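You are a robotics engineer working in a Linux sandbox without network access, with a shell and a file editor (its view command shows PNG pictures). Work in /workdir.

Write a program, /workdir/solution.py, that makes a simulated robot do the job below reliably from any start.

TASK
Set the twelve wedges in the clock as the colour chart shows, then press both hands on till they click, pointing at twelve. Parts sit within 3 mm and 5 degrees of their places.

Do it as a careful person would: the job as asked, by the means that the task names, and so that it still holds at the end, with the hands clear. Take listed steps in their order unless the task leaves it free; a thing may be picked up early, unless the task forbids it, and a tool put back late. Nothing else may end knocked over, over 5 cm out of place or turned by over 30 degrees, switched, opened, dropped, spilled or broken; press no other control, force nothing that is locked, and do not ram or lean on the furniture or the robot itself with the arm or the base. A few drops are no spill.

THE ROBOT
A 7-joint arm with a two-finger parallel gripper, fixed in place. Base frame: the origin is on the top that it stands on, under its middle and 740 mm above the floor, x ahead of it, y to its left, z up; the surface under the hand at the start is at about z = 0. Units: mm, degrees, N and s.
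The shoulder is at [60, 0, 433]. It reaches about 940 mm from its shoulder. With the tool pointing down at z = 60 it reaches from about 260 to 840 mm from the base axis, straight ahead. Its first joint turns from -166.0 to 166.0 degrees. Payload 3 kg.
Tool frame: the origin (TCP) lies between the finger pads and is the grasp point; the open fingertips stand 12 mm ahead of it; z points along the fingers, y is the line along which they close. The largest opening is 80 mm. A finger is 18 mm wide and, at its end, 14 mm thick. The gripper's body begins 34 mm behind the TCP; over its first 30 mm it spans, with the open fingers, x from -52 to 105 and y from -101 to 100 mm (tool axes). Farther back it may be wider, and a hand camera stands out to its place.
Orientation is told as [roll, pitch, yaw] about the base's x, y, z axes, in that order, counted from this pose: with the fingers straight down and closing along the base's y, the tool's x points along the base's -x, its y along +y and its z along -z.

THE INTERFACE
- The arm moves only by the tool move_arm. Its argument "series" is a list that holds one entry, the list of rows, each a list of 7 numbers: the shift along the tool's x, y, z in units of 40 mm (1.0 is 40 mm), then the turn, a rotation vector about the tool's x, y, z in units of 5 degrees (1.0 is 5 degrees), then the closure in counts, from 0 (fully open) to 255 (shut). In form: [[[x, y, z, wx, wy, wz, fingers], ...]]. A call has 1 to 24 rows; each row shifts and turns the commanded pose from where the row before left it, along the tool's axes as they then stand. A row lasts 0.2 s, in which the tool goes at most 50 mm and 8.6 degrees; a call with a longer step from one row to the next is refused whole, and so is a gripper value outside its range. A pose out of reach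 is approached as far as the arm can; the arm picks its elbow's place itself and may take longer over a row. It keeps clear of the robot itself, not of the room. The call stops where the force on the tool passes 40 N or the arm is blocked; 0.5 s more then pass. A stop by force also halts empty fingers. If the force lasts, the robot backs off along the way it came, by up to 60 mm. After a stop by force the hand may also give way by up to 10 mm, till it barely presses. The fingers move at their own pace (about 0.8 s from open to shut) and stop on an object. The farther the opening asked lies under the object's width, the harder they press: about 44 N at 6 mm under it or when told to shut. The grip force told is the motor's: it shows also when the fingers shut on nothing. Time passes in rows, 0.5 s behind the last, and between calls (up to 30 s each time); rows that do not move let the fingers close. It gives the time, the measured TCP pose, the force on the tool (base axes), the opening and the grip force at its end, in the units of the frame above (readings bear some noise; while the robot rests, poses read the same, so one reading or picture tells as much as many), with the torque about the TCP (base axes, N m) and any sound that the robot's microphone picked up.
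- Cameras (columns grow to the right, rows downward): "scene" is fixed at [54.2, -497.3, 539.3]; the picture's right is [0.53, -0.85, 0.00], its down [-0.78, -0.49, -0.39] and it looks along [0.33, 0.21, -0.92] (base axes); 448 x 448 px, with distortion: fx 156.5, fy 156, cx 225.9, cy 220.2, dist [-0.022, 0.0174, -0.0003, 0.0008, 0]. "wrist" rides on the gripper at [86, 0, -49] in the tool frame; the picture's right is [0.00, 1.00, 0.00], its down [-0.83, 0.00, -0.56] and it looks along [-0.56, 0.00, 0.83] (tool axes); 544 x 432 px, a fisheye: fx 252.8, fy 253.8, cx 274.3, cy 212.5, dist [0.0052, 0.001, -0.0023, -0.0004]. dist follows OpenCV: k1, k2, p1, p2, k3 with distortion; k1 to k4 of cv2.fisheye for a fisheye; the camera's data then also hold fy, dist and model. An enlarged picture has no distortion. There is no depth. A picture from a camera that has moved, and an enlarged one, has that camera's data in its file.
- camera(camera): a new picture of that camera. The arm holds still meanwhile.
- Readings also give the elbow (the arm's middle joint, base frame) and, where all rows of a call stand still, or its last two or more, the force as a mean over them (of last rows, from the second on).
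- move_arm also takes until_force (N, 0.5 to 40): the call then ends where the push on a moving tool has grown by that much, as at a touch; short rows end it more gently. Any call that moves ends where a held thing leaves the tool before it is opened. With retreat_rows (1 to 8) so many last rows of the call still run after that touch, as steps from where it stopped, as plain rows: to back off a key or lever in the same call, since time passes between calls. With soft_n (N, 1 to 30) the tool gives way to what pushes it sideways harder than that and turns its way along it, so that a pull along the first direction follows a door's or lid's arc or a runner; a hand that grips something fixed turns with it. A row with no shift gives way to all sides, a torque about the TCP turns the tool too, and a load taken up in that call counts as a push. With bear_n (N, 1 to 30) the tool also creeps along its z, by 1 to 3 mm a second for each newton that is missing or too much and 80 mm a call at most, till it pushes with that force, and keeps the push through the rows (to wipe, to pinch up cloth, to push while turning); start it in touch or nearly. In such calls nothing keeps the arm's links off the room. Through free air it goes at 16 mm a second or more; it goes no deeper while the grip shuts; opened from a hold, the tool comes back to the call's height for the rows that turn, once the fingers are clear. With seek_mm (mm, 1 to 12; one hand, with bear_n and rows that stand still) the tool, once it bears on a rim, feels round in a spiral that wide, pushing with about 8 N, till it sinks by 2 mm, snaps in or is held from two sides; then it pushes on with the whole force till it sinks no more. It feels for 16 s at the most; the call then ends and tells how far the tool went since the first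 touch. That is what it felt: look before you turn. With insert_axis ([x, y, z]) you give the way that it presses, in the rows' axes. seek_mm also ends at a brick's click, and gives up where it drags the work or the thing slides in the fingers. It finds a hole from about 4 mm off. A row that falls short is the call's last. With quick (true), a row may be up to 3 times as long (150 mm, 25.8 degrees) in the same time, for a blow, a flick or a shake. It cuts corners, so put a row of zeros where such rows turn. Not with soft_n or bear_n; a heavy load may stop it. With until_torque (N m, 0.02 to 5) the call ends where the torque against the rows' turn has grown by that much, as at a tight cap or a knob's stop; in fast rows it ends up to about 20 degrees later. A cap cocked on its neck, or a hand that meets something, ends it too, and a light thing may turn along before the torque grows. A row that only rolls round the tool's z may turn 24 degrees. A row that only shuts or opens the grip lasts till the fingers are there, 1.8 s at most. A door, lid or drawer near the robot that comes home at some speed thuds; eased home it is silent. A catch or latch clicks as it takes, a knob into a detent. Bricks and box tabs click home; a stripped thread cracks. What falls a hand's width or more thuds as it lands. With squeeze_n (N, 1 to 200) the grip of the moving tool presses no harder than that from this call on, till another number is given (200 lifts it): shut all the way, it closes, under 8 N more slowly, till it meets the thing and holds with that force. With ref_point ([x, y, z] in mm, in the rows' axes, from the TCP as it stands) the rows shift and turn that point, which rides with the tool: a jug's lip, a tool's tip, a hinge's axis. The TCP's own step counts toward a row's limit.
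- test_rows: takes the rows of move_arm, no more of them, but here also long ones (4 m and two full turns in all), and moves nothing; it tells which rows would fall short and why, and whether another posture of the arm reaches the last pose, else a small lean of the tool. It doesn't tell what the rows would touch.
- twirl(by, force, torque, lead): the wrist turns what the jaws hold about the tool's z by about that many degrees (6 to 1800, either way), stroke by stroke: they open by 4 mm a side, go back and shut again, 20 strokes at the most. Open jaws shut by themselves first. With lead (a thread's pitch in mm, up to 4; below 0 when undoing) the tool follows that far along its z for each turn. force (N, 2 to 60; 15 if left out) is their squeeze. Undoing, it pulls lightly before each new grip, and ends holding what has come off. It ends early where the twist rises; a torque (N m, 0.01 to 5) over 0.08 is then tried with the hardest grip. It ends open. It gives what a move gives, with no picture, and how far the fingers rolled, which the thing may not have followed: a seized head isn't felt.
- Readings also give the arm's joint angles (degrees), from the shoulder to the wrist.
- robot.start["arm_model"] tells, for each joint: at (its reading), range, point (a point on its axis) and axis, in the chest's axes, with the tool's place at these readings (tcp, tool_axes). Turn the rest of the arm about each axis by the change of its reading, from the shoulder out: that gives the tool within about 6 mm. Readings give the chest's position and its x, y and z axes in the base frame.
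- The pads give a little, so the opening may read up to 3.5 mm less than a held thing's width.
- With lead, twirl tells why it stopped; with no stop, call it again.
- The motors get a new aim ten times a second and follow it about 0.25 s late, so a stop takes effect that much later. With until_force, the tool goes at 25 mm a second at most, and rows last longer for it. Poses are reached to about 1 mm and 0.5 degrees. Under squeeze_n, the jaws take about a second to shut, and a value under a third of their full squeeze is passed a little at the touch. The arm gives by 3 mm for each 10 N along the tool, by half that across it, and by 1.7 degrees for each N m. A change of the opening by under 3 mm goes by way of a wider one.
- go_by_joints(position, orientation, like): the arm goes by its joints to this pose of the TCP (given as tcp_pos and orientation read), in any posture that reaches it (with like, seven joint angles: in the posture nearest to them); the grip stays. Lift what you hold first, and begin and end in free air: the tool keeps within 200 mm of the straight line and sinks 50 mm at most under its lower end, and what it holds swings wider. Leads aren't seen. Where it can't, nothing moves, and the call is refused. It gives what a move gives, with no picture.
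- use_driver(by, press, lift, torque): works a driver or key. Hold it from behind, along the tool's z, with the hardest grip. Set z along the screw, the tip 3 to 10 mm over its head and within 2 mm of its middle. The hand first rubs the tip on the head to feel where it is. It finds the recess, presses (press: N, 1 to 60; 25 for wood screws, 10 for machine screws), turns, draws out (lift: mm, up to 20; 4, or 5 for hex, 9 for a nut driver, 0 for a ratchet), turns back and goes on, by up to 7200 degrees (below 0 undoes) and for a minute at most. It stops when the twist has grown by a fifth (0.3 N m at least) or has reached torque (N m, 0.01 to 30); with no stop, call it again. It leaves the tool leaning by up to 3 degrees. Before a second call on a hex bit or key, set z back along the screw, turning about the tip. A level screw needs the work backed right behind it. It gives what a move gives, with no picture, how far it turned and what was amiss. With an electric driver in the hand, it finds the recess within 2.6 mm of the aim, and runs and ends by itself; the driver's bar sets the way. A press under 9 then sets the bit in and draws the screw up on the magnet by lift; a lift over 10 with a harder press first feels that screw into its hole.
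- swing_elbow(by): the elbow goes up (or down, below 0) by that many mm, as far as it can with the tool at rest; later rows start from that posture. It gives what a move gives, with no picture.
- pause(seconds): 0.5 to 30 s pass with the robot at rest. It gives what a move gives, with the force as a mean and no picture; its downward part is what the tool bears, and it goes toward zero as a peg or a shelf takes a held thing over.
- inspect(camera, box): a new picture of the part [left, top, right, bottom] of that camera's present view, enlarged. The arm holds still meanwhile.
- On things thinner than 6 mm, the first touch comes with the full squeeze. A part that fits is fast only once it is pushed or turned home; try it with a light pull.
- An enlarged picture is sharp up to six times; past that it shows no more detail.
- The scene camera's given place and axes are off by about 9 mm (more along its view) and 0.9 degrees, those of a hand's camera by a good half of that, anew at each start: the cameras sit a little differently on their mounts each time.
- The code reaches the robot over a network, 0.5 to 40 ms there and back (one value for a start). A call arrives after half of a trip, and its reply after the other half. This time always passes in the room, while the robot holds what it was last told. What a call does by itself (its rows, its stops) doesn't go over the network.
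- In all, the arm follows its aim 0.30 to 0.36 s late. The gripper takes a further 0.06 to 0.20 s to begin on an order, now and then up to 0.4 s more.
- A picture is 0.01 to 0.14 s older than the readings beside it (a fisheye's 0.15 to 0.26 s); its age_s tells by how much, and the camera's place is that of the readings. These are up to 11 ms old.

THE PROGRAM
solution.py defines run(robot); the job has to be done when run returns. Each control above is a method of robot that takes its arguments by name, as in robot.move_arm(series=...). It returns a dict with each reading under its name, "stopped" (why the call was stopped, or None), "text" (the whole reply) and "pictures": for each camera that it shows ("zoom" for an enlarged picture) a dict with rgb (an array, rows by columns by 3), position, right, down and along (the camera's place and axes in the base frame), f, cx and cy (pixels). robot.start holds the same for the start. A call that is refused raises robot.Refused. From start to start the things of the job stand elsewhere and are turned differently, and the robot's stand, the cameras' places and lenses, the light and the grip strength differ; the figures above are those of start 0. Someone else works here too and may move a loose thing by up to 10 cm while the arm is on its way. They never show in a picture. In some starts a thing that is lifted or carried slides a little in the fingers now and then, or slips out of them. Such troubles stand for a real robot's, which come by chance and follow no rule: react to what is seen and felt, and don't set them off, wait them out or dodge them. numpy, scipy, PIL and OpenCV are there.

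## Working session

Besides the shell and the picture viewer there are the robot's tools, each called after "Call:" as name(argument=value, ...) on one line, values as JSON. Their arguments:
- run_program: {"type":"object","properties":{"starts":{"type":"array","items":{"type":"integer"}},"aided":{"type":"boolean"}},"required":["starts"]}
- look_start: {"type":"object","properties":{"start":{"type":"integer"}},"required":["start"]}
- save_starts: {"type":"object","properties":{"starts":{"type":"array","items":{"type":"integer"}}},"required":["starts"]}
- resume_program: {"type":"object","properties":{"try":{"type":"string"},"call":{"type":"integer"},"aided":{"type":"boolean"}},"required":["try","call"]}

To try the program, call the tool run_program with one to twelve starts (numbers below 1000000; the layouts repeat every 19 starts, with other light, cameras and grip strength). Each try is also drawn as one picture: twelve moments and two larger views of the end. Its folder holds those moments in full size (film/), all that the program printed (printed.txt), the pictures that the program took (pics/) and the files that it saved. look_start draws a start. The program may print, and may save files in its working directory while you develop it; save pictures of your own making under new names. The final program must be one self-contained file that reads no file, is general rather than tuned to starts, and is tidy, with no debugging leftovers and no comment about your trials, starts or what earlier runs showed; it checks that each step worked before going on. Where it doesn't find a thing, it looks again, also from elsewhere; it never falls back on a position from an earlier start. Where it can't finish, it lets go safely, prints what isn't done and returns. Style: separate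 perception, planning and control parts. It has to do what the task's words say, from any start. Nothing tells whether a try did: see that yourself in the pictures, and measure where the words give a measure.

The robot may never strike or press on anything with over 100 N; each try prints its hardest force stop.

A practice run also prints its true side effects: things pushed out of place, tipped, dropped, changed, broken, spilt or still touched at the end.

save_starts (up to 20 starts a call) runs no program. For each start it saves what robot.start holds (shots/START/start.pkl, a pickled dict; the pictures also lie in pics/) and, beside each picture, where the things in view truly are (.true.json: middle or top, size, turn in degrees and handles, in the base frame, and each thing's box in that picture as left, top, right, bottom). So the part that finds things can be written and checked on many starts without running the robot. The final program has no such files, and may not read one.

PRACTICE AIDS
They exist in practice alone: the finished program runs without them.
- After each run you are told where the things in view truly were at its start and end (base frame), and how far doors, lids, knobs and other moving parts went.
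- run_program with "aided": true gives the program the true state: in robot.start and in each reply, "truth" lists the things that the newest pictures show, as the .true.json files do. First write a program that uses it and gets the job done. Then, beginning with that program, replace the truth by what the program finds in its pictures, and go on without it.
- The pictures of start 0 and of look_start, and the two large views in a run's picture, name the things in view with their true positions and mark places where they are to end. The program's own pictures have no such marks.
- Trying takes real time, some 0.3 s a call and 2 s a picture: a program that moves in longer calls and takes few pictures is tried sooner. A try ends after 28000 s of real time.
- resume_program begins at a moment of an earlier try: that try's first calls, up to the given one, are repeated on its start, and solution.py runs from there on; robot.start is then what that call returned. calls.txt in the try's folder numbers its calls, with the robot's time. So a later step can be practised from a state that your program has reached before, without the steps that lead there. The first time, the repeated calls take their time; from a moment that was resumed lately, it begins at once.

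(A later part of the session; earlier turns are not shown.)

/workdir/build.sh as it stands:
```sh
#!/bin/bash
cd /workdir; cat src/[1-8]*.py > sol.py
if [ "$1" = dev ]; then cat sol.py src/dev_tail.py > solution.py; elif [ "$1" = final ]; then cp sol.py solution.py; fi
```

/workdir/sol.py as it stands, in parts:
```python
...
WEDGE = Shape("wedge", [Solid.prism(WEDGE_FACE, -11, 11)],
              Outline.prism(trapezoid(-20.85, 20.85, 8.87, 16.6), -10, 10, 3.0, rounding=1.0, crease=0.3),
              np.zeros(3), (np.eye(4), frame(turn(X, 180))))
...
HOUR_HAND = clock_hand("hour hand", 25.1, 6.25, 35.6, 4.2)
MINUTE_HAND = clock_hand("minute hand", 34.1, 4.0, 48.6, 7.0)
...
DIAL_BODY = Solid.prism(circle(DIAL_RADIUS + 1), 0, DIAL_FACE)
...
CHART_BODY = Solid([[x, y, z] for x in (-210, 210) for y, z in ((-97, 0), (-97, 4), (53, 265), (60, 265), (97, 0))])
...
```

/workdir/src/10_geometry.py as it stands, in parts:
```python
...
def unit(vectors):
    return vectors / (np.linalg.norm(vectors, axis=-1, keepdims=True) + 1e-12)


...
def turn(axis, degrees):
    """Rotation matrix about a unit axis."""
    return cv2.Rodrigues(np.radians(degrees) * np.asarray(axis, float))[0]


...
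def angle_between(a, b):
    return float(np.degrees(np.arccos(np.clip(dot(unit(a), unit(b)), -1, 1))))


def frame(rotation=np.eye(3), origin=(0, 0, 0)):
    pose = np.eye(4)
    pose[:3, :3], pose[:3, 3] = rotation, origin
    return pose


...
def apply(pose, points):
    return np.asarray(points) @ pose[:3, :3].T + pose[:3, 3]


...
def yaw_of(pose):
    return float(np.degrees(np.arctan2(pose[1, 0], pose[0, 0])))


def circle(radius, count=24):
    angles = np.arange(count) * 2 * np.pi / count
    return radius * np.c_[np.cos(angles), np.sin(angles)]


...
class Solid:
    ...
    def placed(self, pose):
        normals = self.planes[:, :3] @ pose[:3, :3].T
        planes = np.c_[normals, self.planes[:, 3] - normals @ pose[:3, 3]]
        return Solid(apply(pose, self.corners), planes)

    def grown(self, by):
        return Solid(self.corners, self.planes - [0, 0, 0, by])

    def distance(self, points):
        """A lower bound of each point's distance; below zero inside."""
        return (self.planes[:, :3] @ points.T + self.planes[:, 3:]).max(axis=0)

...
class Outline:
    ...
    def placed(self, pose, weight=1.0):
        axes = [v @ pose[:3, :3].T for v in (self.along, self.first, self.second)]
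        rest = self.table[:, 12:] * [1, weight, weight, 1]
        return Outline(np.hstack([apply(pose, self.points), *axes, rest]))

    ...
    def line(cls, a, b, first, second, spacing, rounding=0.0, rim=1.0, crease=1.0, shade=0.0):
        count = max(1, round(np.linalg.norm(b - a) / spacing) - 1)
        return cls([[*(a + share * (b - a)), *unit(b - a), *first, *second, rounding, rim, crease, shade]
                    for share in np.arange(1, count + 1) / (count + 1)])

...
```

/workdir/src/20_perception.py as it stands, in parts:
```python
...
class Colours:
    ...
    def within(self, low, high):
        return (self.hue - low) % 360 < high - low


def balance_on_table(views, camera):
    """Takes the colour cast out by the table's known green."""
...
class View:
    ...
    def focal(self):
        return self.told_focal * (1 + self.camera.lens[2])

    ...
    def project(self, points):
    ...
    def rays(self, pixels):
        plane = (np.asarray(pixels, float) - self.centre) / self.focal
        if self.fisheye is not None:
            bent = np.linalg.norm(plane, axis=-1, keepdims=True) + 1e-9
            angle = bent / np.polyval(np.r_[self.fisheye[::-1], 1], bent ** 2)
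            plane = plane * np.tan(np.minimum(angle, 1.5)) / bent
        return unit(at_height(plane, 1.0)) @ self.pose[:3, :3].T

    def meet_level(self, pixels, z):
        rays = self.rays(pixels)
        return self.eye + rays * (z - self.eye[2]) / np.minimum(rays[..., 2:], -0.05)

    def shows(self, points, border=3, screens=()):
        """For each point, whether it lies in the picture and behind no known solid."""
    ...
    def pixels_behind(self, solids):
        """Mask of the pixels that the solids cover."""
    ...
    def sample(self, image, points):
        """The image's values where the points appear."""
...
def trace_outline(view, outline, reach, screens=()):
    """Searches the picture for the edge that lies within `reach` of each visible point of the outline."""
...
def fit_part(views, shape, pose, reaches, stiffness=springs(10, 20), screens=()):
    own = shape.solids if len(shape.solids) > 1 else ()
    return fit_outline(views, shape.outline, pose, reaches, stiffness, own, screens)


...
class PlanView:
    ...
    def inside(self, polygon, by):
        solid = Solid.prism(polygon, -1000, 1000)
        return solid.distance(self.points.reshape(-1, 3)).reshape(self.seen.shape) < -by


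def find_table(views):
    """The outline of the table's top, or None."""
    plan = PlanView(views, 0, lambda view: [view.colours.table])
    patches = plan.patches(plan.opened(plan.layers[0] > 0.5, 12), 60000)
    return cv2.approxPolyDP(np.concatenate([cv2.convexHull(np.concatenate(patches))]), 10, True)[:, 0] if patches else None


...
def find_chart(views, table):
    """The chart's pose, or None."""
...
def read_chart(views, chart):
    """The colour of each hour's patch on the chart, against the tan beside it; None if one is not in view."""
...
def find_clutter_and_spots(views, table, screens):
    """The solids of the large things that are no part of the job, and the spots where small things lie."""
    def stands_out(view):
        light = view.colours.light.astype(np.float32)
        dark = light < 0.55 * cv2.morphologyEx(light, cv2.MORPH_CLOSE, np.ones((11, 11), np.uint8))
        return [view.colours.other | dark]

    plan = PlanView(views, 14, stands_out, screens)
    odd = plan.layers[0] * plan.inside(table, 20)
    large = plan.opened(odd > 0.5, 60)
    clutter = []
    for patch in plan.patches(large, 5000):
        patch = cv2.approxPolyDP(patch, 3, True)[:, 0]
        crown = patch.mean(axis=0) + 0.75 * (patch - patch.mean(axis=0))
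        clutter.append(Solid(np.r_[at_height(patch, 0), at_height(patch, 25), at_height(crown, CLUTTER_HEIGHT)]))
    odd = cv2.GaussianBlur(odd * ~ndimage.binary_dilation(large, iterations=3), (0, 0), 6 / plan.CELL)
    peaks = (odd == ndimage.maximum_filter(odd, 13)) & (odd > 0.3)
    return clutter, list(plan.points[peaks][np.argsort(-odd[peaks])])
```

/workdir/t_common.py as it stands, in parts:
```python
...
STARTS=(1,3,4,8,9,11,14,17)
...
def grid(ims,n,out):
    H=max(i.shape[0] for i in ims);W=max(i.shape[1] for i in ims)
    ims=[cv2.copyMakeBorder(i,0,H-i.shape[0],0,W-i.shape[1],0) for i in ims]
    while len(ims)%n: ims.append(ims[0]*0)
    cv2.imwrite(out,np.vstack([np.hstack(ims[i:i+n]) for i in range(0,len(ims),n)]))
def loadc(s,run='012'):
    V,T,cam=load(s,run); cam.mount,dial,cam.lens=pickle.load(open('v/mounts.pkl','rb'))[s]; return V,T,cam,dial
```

View /workdir/v/b.png

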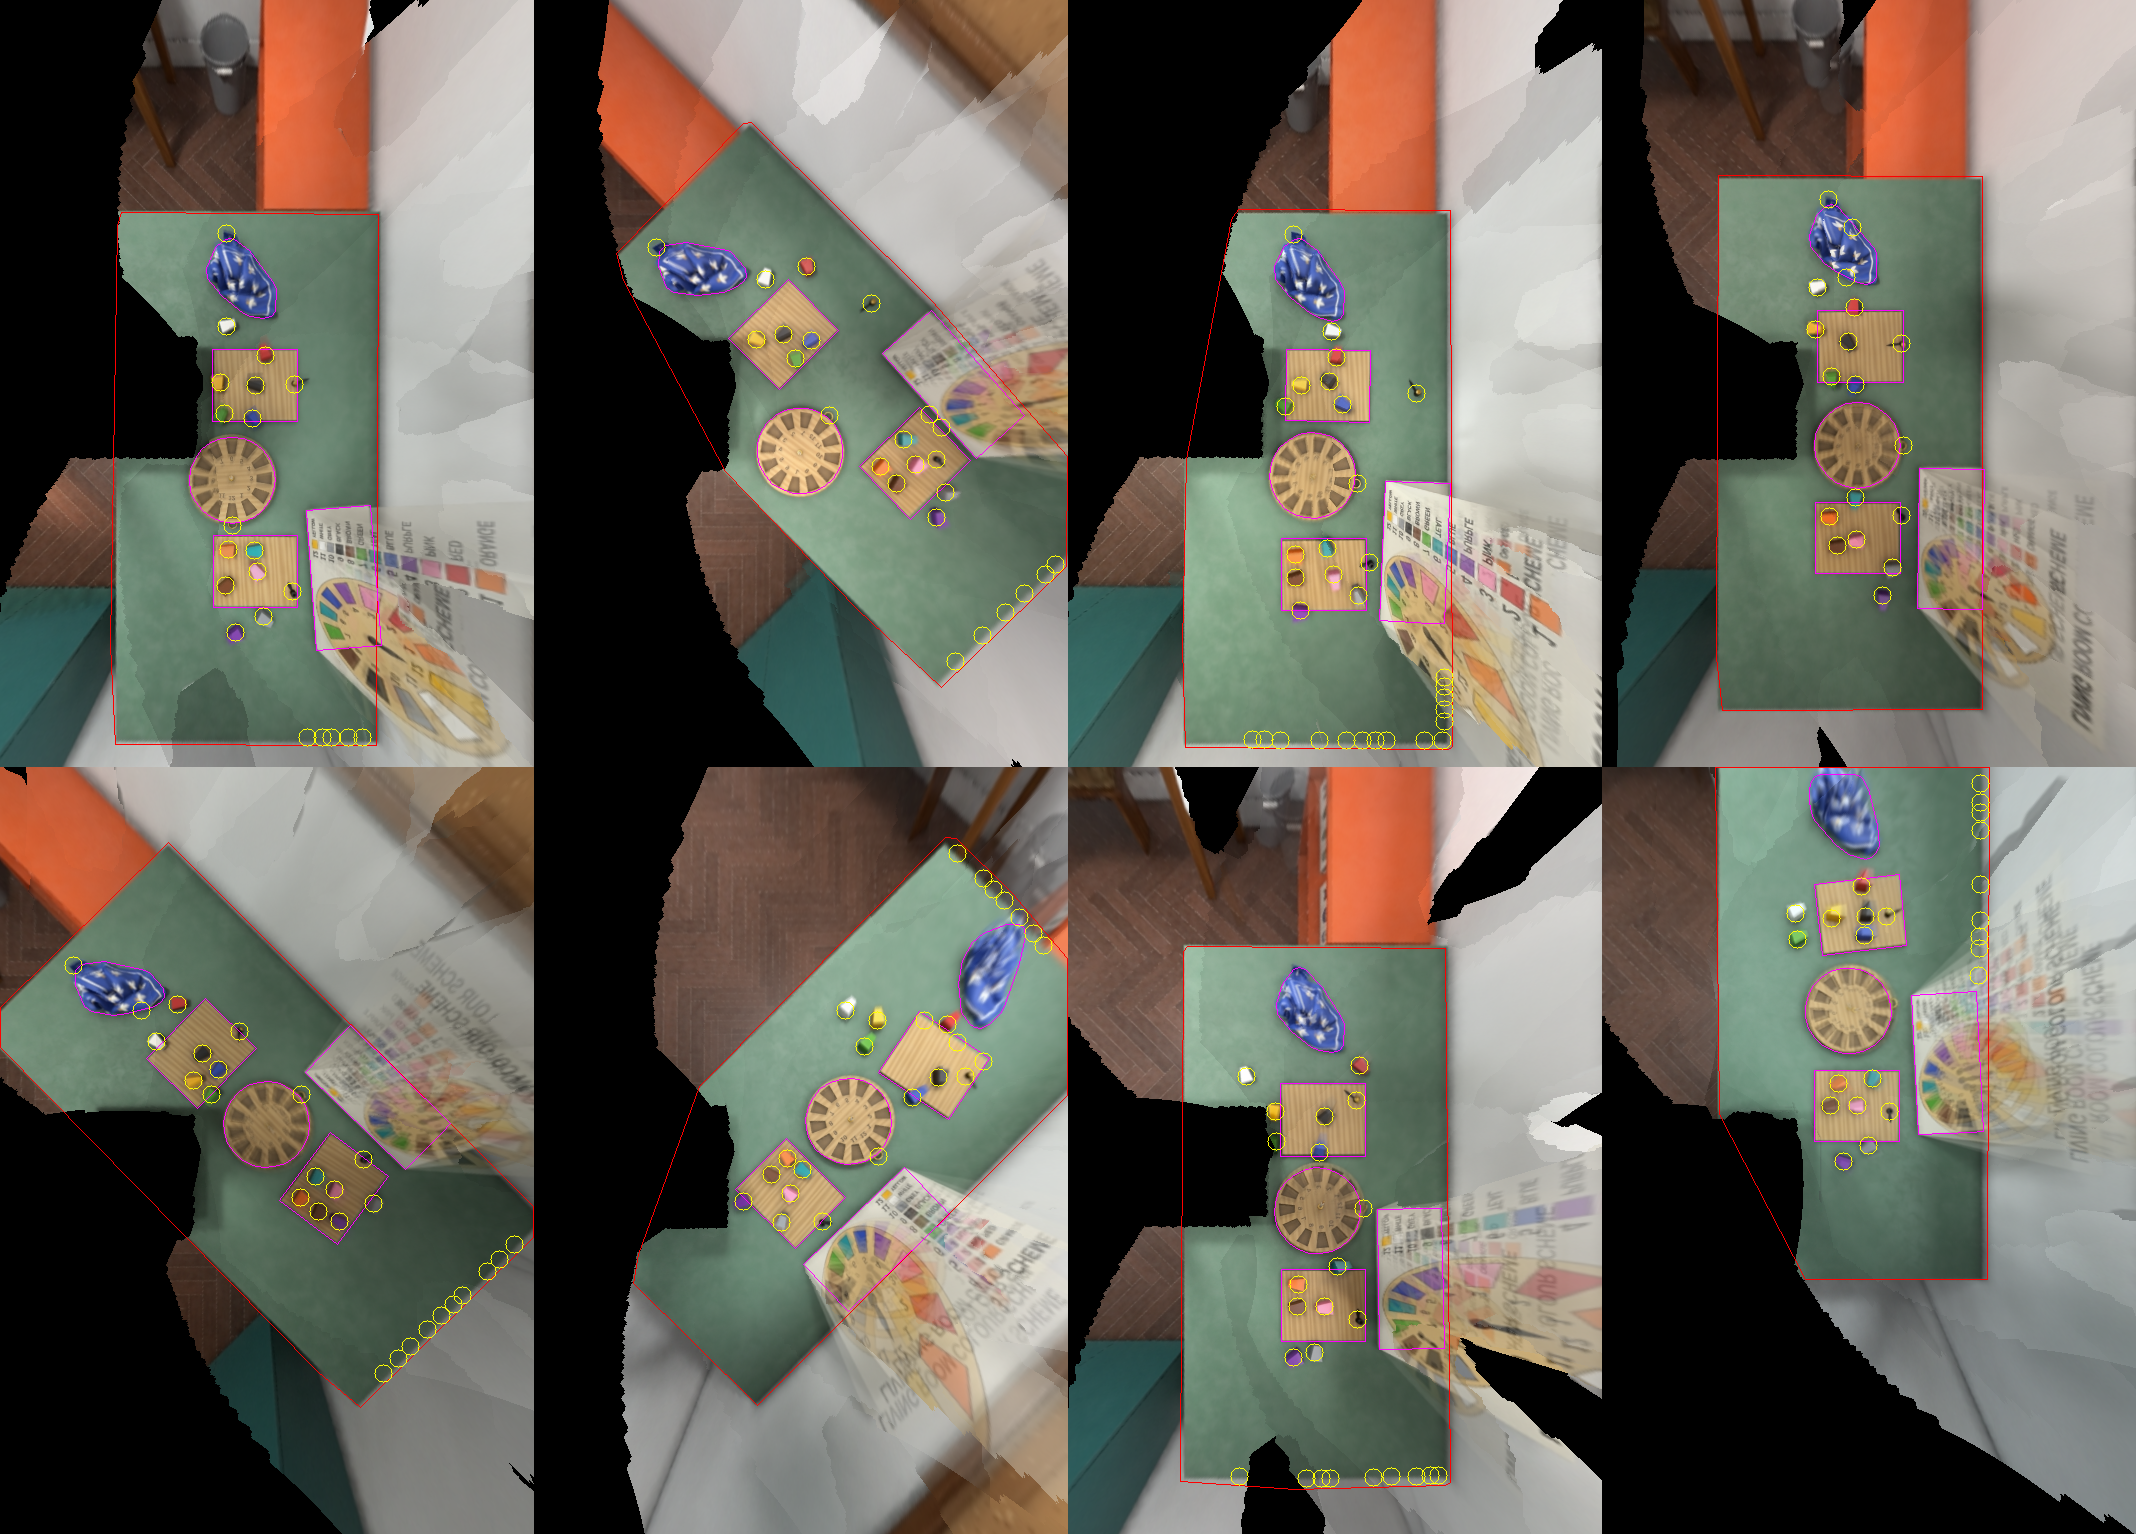

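```bash
cd /workdir; python3 - <<'E'
s=open('/workdir/src/20_perception.py').read()
s=s.replace("    odd = plan.layers[0] * plan.inside(table, 20)\n","    odd = plan.layers[0] * plan.inside(table, 40)\n")
s=s.replace("(odd > 0.3)\n","(odd > 0.3) & (np.linalg.norm(plan.points, axis=-1) < 980)\n")
s+='''
# ---- Wedges and hands ----------------------------------------------------------------

HUE_BANDS = ((-12, 11), (11, 31), (31, 62), (80, 135), (160, 205), (205, 250), (250, 305), (305, 348))


@dataclass
class Blob:
    """A patch of a picture that may be a part: its middle ray, its area (mm2) and the planes that touch it."""
    view: View
    ray: np.ndarray
    area: float
    light: float
    normals: np.ndarray


@dataclass(eq=False)
class Part:
    shape: Shape
    pose: np.ndarray
    score: float = 1.0
    colours: list = field(default_factory=list)
    hour: int = 0

    @property
    def middle(self):
        return apply(self.pose, self.shape.middle)

    @property
    def solids(self):
        return [solid.placed(self.pose) for solid in self.shape.solids]

    @property
    def name(self):
        return f"wedge {self.hour}" if self.shape is WEDGE else self.shape.name


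def find_blobs(view, screens):
    """Patches that are neither table nor wood, taken whole and also split by colour."""
    colours = view.colours
    free = view.open_pixels & ~view.pixels_behind(screens)
    fringe = ndimage.binary_dilation(~free, iterations=2)
    vivid = colours.saturation > 0.2
    kinds = [free, colours.light < 0.5, ~vivid & (colours.light < 1.1), ~vivid & (colours.light > 0.8)]
    kinds += [vivid & colours.within(*band) for band in HUE_BANDS]
    pixel = np.linalg.norm(view.meet_level(np.array(view.rgb.shape[1::-1]) / 2, 20) - view.eye) / view.focal[0]
    disc = cv2.getStructuringElement(cv2.MORPH_ELLIPSE, (max(3, int(2.2 / pixel) | 1),) * 2)
    headings, blobs, taken = circle(1, 16), [], []
    for kind in kinds:
        mask = cv2.morphologyEx((colours.other & free & kind).astype(np.uint8), cv2.MORPH_CLOSE, np.ones((2, 2)))
        count, labels, stats, middles = cv2.connectedComponentsWithStats(cv2.morphologyEx(mask, cv2.MORPH_OPEN, disc))
        for i in range(1, count):
            size = np.linalg.norm(view.meet_level(middles[i], 20) - view.eye) / view.focal[0]
            area = stats[i, cv2.CC_STAT_AREA] * size ** 2
            if not 120 < area < 2600 or any(np.abs(stats[i, :4] - box).max() * size < 2 for box in taken):
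                continue
            patch = labels == i
            if (patch & fringe).sum() * size > 40:
                continue
            taken.append(stats[i, :4])
            hull = cv2.convexHull(np.argwhere(patch)[:, ::-1].astype(np.int32))[:, 0]
            touch = hull[(headings @ hull.T).argmax(axis=1)]
            normals = unit(np.cross(view.rays(touch + headings[:, ::-1] * [-1, 1]), view.rays(touch)))
            middle = view.rays((hull.max(axis=0) + hull.min(axis=0)) / 2)
            normals *= -np.sign(normals @ middle)[:, None]
            blobs.append(Blob(view, middle, area, float(np.median(colours.light[patch])), normals))
    return blobs


def crossing(a, b):
    """The point where two blobs' rays pass each other, and by how much they miss."""
    lengths = np.linalg.lstsq(np.c_[a.ray, -b.ray], b.view.eye - a.view.eye, rcond=None)[0]
    on_a, on_b = a.view.eye + lengths[0] * a.ray, b.view.eye + lengths[1] * b.ray
    return (on_a + on_b) / 2, np.linalg.norm(on_a - on_b)


@lru_cache(maxsize=None)
def attitudes():
    """Rotations spread over all ways to lie."""
    heights = np.linspace(1, -1, 200)
    leans = Rotation.from_euler("yz", np.c_[np.arccos(heights), 2.39996 * np.arange(200)]).as_matrix()
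    return np.array([lean @ turn(Z, spin) for lean in leans for spin in range(0, 360, 15)])


def likely_poses(shape, blobs, count):
    """Distinct poses in which the shape best fills the planes that touch the blobs."""
    normals = np.concatenate([blob.normals for blob in blobs])
    limits = np.concatenate([blob.normals @ blob.view.eye for blob in blobs])
    rotations = attitudes()
    room = limits - ((normals @ rotations).reshape(-1, 3) @ shape.corners.T).max(axis=1).reshape(len(rotations), -1)
    origins = room @ np.linalg.pinv(normals).T
    misfit = np.sqrt(np.abs(room - origins @ normals.T) + 0.3).mean(axis=1)
    upright = rotations[:, 2, 2] > 0.999
    poses = []
    for turn_index in range(count):
        best = (misfit + (100 * ~upright if turn_index < 2 else 0)).argmin()
        poses.append(frame(rotations[best], origins[best]))
        for symmetry in shape.symmetries:
            likeness = np.einsum("nij,ij->n", rotations, rotations[best] @ symmetry[:3, :3])
            misfit[(likeness > 1 + 2 * np.cos(np.radians(25))) & (upright | (turn_index >= 2))] = np.inf
    return poses


def upright_form(shape, pose):
    return max((pose @ symmetry for symmetry in shape.symmetries), key=lambda form: form[2, 2])


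def plausibility(shape, fit):
    """The fit's score, less a penalty where the part would sink into the table or lie in an unusual way."""
    lowest = apply(fit.pose, shape.corners)[:, 2].min()
    return fit.score - 0.05 * max(-1.5 - lowest, 0) - 0.03 * (upright_form(shape, fit.pose)[2, 2] < 0.7)


def match_part(views, blobs, screens):
    """The part that best explains blobs seen from different places, or None."""
    shapes = [WEDGE] if max(blob.area for blob in blobs) > 450 else []
    if max(blob.area for blob in blobs) < 900 and min(blob.light for blob in blobs) < 0.7:
        shapes += [HOUR_HAND, MINUTE_HAND]
    fits = [(shape, fit_part(views, shape, pose, (3, 2, 1.2), screens=screens))
            for shape in shapes for pose in likely_poses(shape, blobs, 7)]
    fits = sorted(fits, key=lambda found: -plausibility(*found))[:2]
    fits = [(shape, fit_part(views, shape, fit.pose, (2.5, 1.5, 1, 0.7), screens=screens)) for shape, fit in fits]
    shape, fit = max(fits, key=lambda found: plausibility(*found), default=(None, None))
    if fit is None or fit.count < 25 or plausibility(shape, fit) < 0.55:
        return None
    part = Part(shape, upright_form(shape, fit.pose), plausibility(shape, fit))
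    part.colours = face_colours(views, part, screens)
    return part


def find_parts(views, screens, known):
    """The wedges and hands, other than the known ones, that at least two of the pictures show."""
    blobs = [find_blobs(view, screens) for view in views]
    pairs = [(*crossing(a, b), a, b) for first, second in itertools.combinations(blobs, 2)
             for a in first for b in second if 0.4 < a.area / b.area < 2.5]
    pairs = [pair for pair in pairs if pair[1] < 7 and -2 < pair[0][2] < 75]
    found, tried = [], []
    for point, _, a, b in sorted(pairs, key=lambda pair: pair[1] - min(pair[2].area, pair[3].area) / 300):
        settled = [*known, *(part for part in found if part.score > 0.75)]
        if (any(solid.distance(point[None])[0] < 6 for part in settled for solid in part.solids)
                or sum(np.linalg.norm(point - other) < 15 for other in tried) >= 4):
            continue
        tried.append(point)
        part = match_part(views, (a, b), [*screens, *(solid for other in settled for solid in other.solids)])
        if part and not any(overlap(part, other) for other in known):
            rivals = [other for other in found if overlap(part, other)]
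            if all(part.score > rival.score for rival in rivals):
                found = [other for other in found if other not in rivals] + [part]
    return found


def overlap(a, b):
    return any(solid.distance(np.r_[[one.middle], apply(one.pose, (one.shape.corners + one.shape.middle) / 2)]).min() < 0
               for one, other in ((a, b), (b, a)) for solid in other.solids)


def face_colours(views, part, screens=()):
    """The colour of the part's uppermost face in each picture that shows it, as a share of the exposure."""
    planes = part.solids[0].planes
    top = planes[planes[:, 2].argmax()]
    middle = part.middle - top[:3] * (top[:3] @ part.middle + top[3])
    corners = part.solids[0].corners
    points = (corners[np.argsort(-corners @ top[:3])[:4]] + middle) / 2
    points = np.r_[points, (points + middle) / 2]
    colours = []
    for view in views:
        seen = view.shows(points, screens=screens)
        if seen.sum() > 3 and top[:3] @ unit(view.eye - middle) > 0.2:
            colours.append(np.median(view.sample(view.rgb, points[seen]), axis=0) * view.camera.balance / view.colours.exposure)
    return colours

'''
open('/workdir/src/20_perception.py','w').write(s)
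E
./build.sh; cat > t_parts.py <<'E'
from t_common import *
import sys
out={}
for s in STARTS:
    V,T,cam,dial=loadc(s); vs=V['survey']+V['start']; balance_on_table(vs,cam); table=find_table(vs); chart=find_chart(vs,table)
    scr=[CHART_BODY.placed(chart)]; clutter,_=find_clutter_and_spots(vs,table,scr+[DIAL_BODY.placed(dial)]); scr+=clutter
    P={n:t for n,t in T.items() if ('wedge' in n or 'hand' in n) and 'board' not in n}; got={}; t0=time.time(); line=[]
    for k in range(0,len(V['parts'])-1,2):
        for p in find_parts(V['parts'][k:k+2],scr,[]):
            c=p.middle if p.shape is WEDGE else apply(p.pose,(p.shape.corners.max(0)+p.shape.corners.min(0))/2)
            n=min(P,key=lambda n:np.linalg.norm(P[n]['centre']-c)); d=np.linalg.norm(P[n]['centre']-c); tilt=np.degrees(np.arccos(min(1,p.pose[2,2])))
            ye=(yaw_of(p.pose)-90-P[n]['yaw']+180)%360-180
            bad=d>2 or abs(tilt-P[n]['tilt'])>3 or abs(ye)>3 or p.shape.name not in n
            if bad or p.score<.75: line.append(f"\n   {'BAD' if bad else 'low'} pair{k} {n} as {p.shape.name} d={d:.1f} tilt {tilt:.0f}/{P[n]['tilt']} yawerr {ye:.0f} score {p.score:.2f}")
            if d<10: got.setdefault(n,[]).append((p.score,p.colours,p.pose))
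    print(s,'missing',[n for n in P if n not in got],'t %.0f'%(time.time()-t0),'median score %.2f'%np.median([g[0][0] for g in got.values()]),''.join(line))
    out[s]=(got,read_chart(vs,chart),chart,table)
pickle.dump(out,open('v/parts.pkl','wb'))
E
python3 t_parts.py
```

```text
1 missing ['orange wedge', 'minute hand'] t 12 median score 0.90 
   BAD pair0 black wedge as wedge d=4.0 tilt 10/0 yawerr 1 score 0.80
   BAD pair4 black wedge as wedge d=2.4 tilt 5/0 yawerr -0 score 0.89
   BAD pair6 pink wedge as wedge d=0.7 tilt 5/0 yawerr 0 score 0.80
   BAD pair6 grey wedge as wedge d=2.6 tilt 3/0 yawerr 0 score 0.57
   BAD pair8 pink wedge as wedge d=0.9 tilt 5/0 yawerr -0 score 0.90
   BAD pair8 teal wedge as wedge d=1.1 tilt 5/0 yawerr -1 score 0.85
   BAD pair10 brown wedge as wedge d=0.8 tilt 3/0 yawerr -0 score 0.89
   BAD pair10 grey wedge as wedge d=0.3 tilt 4/0 yawerr 0 score 0.75
3 missing [] t 7 median score 0.82 
   BAD pair0 red wedge as wedge d=3.5 tilt 3/0 yawerr -0 score 0.81
   BAD pair0 white wedge as wedge d=2.2 tilt 2/0 yawerr 1 score 0.88
   BAD pair2 minute hand as minute hand d=3.7 tilt 9/0 yawerr 0 score 0.71
   BAD pair4 blue wedge as wedge d=1.3 tilt 3/0 yawerr 0 score 0.94
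   BAD pair4 yellow wedge as wedge d=3.7 tilt 11/0 yawerr 0 score 0.74
   BAD pair6 pink wedge as wedge d=0.9 tilt 4/0 yawerr 2 score 0.84
   BAD pair6 brown wedge as wedge d=2.5 tilt 1/0 yawerr -0 score 0.90
   BAD pair8 pink wedge as wedge d=2.5 tilt 11/0 yawerr 1 score 0.75
4 missing [] t 9 median score 0.89 
   BAD pair0 blue wedge as wedge d=2.0 tilt 2/0 yawerr 1 score 0.86
   BAD pair0 yellow wedge as wedge d=2.8 tilt 5/0 yawerr 0 score 0.83
   BAD pair0 white wedge as wedge d=1.0 tilt 4/0 yawerr 0 score 0.95
   BAD pair2 minute hand as minute hand d=2.1 tilt 9/0 yawerr -0 score 0.88
8 missing [] t 9 median score 0.89 
   BAD pair0 red wedge as wedge d=6.1 tilt 5/13 yawerr 0 score 0.96
   BAD pair0 black wedge as wedge d=2.1 tilt 3/0 yawerr 0 score 0.91
   BAD pair0 red wedge as hour hand d=18.5 tilt 84/13 yawerr 156 score 0.62
   BAD pair2 black wedge as wedge d=2.0 tilt 7/0 yawerr 0 score 0.88
   BAD pair2 minute hand as minute hand d=3.0 tilt 10/0 yawerr 1 score 0.86
   BAD pair4 black wedge as wedge d=1.5 tilt 4/0 yawerr -0 score 0.95
   BAD pair6 orange wedge as wedge d=2.0 tilt 1/0 yawerr 0 score 0.93
   BAD pair6 brown wedge as wedge d=2.4 tilt 4/0 yawerr 0 score 0.89
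   BAD pair6 pink wedge as wedge d=2.0 tilt 5/0 yawerr 0 score 0.85
   BAD pair6 teal wedge as wedge d=4.1 tilt 5/15 yawerr 1 score 0.82
   BAD pair6 hour hand as hour hand d=1.5 tilt 30/30 yawerr 7 score 0.89
9 missing ['orange wedge'] t 17 median score 0.83 
   BAD pair0 minute hand as hour hand d=5.1 tilt 19/36 yawerr -22 score 0.67
   BAD pair2 blue wedge as wedge d=3.3 tilt 12/0 yawerr 1 score 0.84
   BAD pair2 black wedge as wedge d=2.8 tilt 2/0 yawerr 0 score 0.83
   BAD pair2 yellow wedge as wedge d=1.0 tilt 4/0 yawerr 1 score 0.88
   BAD pair2 minute hand as minute hand d=1.8 tilt 38/36 yawerr -7 score 0.72
   BAD pair4 green wedge as wedge d=1.3 tilt 6/0 yawerr -0 score 0.75
   BAD pair4 black wedge as wedge d=1.0 tilt 12/0 yawerr 1 score 0.86
   BAD pair6 teal wedge as wedge d=1.0 tilt 6/0 yawerr -0 score 0.72
   low pair6 hour hand as hour hand d=1.3 tilt 1/0 yawerr -0 score 0.71
   BAD pair6 pink wedge as wedge d=4.8 tilt 41/0 yawerr -8 score 0.66
   BAD pair8 pink wedge as wedge d=1.3 tilt 6/0 yawerr 1 score 0.78
   BAD pair8 orange wedge as wedge d=14.1 tilt 1/0 yawerr -0 score 0.71
   BAD pair8 teal wedge as wedge d=1.3 tilt 3/0 yawerr -0 score 0.84
11 missing [] t 8 median score 0.89 
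   BAD pair4 minute hand as minute hand d=1.2 tilt 4/0 yawerr -0 score 0.92
   BAD pair4 minute hand as hour hand d=57.8 tilt 65/0 yawerr 95 score 0.56
   BAD pair6 orange wedge as wedge d=3.7 tilt 2/0 yawerr -0 score 0.81
   BAD pair6 teal wedge as wedge d=4.2 tilt 5/0 yawerr 0 score 0.86
   BAD pair6 brown wedge as wedge d=2.7 tilt 2/0 yawerr 0 score 0.78
   BAD pair6 purple wedge as wedge d=2.0 tilt 11/13 yawerr 1 score 0.94
   BAD pair6 grey wedge as wedge d=4.5 tilt 8/0 yawerr 0 score 0.95
   BAD pair8 pink wedge as wedge d=2.2 tilt 5/0 yawerr -0 score 0.94
   BAD pair8 grey wedge as wedge d=1.3 tilt 11/0 yawerr 1 score 0.78
14 missing ['red wedge', 'minute hand'] t 7 median score 0.92 
   BAD pair4 green wedge as wedge d=2.0 tilt 90/90 yawerr -91 score 0.82
   BAD pair4 black wedge as wedge d=1.2 tilt 3/0 yawerr -1 score 0.94
   BAD pair6 pink wedge as wedge d=1.5 tilt 3/0 yawerr -0 score 0.86
   BAD pair6 brown wedge as wedge d=1.9 tilt 3/0 yawerr -0 score 0.92
   BAD pair6 hour hand as hour hand d=2.4 tilt 1/0 yawerr 0 score 0.93
   BAD pair8 grey wedge as wedge d=0.8 tilt 3/0 yawerr 0 score 0.68
   BAD pair8 hour hand as hour hand d=19.5 tilt 71/0 yawerr -59 score 0.62
17 missing ['orange wedge'] t 9 median score 0.91 
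   BAD pair0 minute hand as minute hand d=5.0 tilt 18/0 yawerr -8 score 0.60
   BAD pair4 grey wedge as wedge d=2.6 tilt 12/14 yawerr 1 score 0.76
   BAD pair4 orange wedge as wedge d=11.1 tilt 9/0 yawerr -0 score 0.56
   BAD pair4 brown wedge as wedge d=3.7 tilt 1/0 yawerr 0 score 0.80
   BAD pair4 pink wedge as wedge d=3.6 tilt 7/0 yawerr 1 score 0.99
   BAD pair4 teal wedge as wedge d=5.1 tilt 6/0 yawerr -0 score 0.97
   BAD pair6 pink wedge as wedge d=4.1 tilt 6/0 yawerr -1 score 0.76
   BAD pair6 grey wedge as wedge d=2.4 tilt 8/14 yawerr 1 score 0.86
   BAD pair6 hour hand as minute hand d=72.8 tilt 127/0 yawerr 10 score 0.57
```

```bash
cd /workdir; cat >> t_common.py <<'E'
def crop(view,shape,pose,half=38,size=300,screens=()):
    c=apply(pose,shape.middle); u=view.project(c); h=half*view.focal[0]/np.linalg.norm(c-view.eye); k=size/2/h
    M=np.array([[k,0,size/2-k*u[0]],[0,k,size/2-k*u[1]]]); im=cv2.warpAffine(view.rgb[...,::-1].astype(np.uint8),M,(size,size),flags=cv2.INTER_CUBIC)
    own=[s.placed(pose).grown(-.6) for s in shape.solids] if len(shape.solids)>1 else []
    t=trace_outline(view,shape.outline.placed(pose),.5,[*screens,*own])
    for p,a in zip(view.project(t.points),t.agreement):
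        cv2.circle(im,tuple(np.round((M@np.r_[p,1])*16).astype(int)),18,(0,255,0) if a>.5 else (255,0,255),-1,cv2.LINE_AA,4)
    return im
E
cat > t_x.py <<'E'
from t_common import *
ims=[]
for s,k,n in ((1,0,'black wedge'),(3,4,'yellow wedge'),(9,6,'pink wedge'),(9,8,'orange wedge'),(17,4,'teal wedge'),(11,6,'grey wedge'),(3,2,'minute hand'),(17,0,'minute hand'),(9,2,'minute hand')):
    V,T,cam,dial=loadc(s); balance_on_table(V['survey'],cam); vs=V['parts'][k:k+2]
    p=min(find_parts(vs,[],[]),key=lambda p:np.linalg.norm(p.middle-T[n]['centre']))
    print(n,round(angle_between(vs[0].eye-p.middle,vs[1].eye-p.middle)),p.middle-T[n]['centre'])
    ims+=[crop(v,p.shape,p.pose) for v in vs]
grid(ims,6,'v/b.png')
E
python3 t_x.py
```

```text
black wedge 15 [-0.83  1.7  -3.51]
yellow wedge 12 [-1.35  0.76 -3.31]
pink wedge 24 [1.42 3.03 3.41]
orange wedge 18 [ 0.83 -0.94  5.77]
teal wedge 6 [ 0.39 -0.89 -5.03]
grey wedge 14 [-0.91  1.88 -3.99]
minute hand 23 [ 17.63 -11.36  -3.95]
minute hand 37 [-11.86  10.18   7.78]
minute hand 6 [  4.09 -14.2  -11.42]
```

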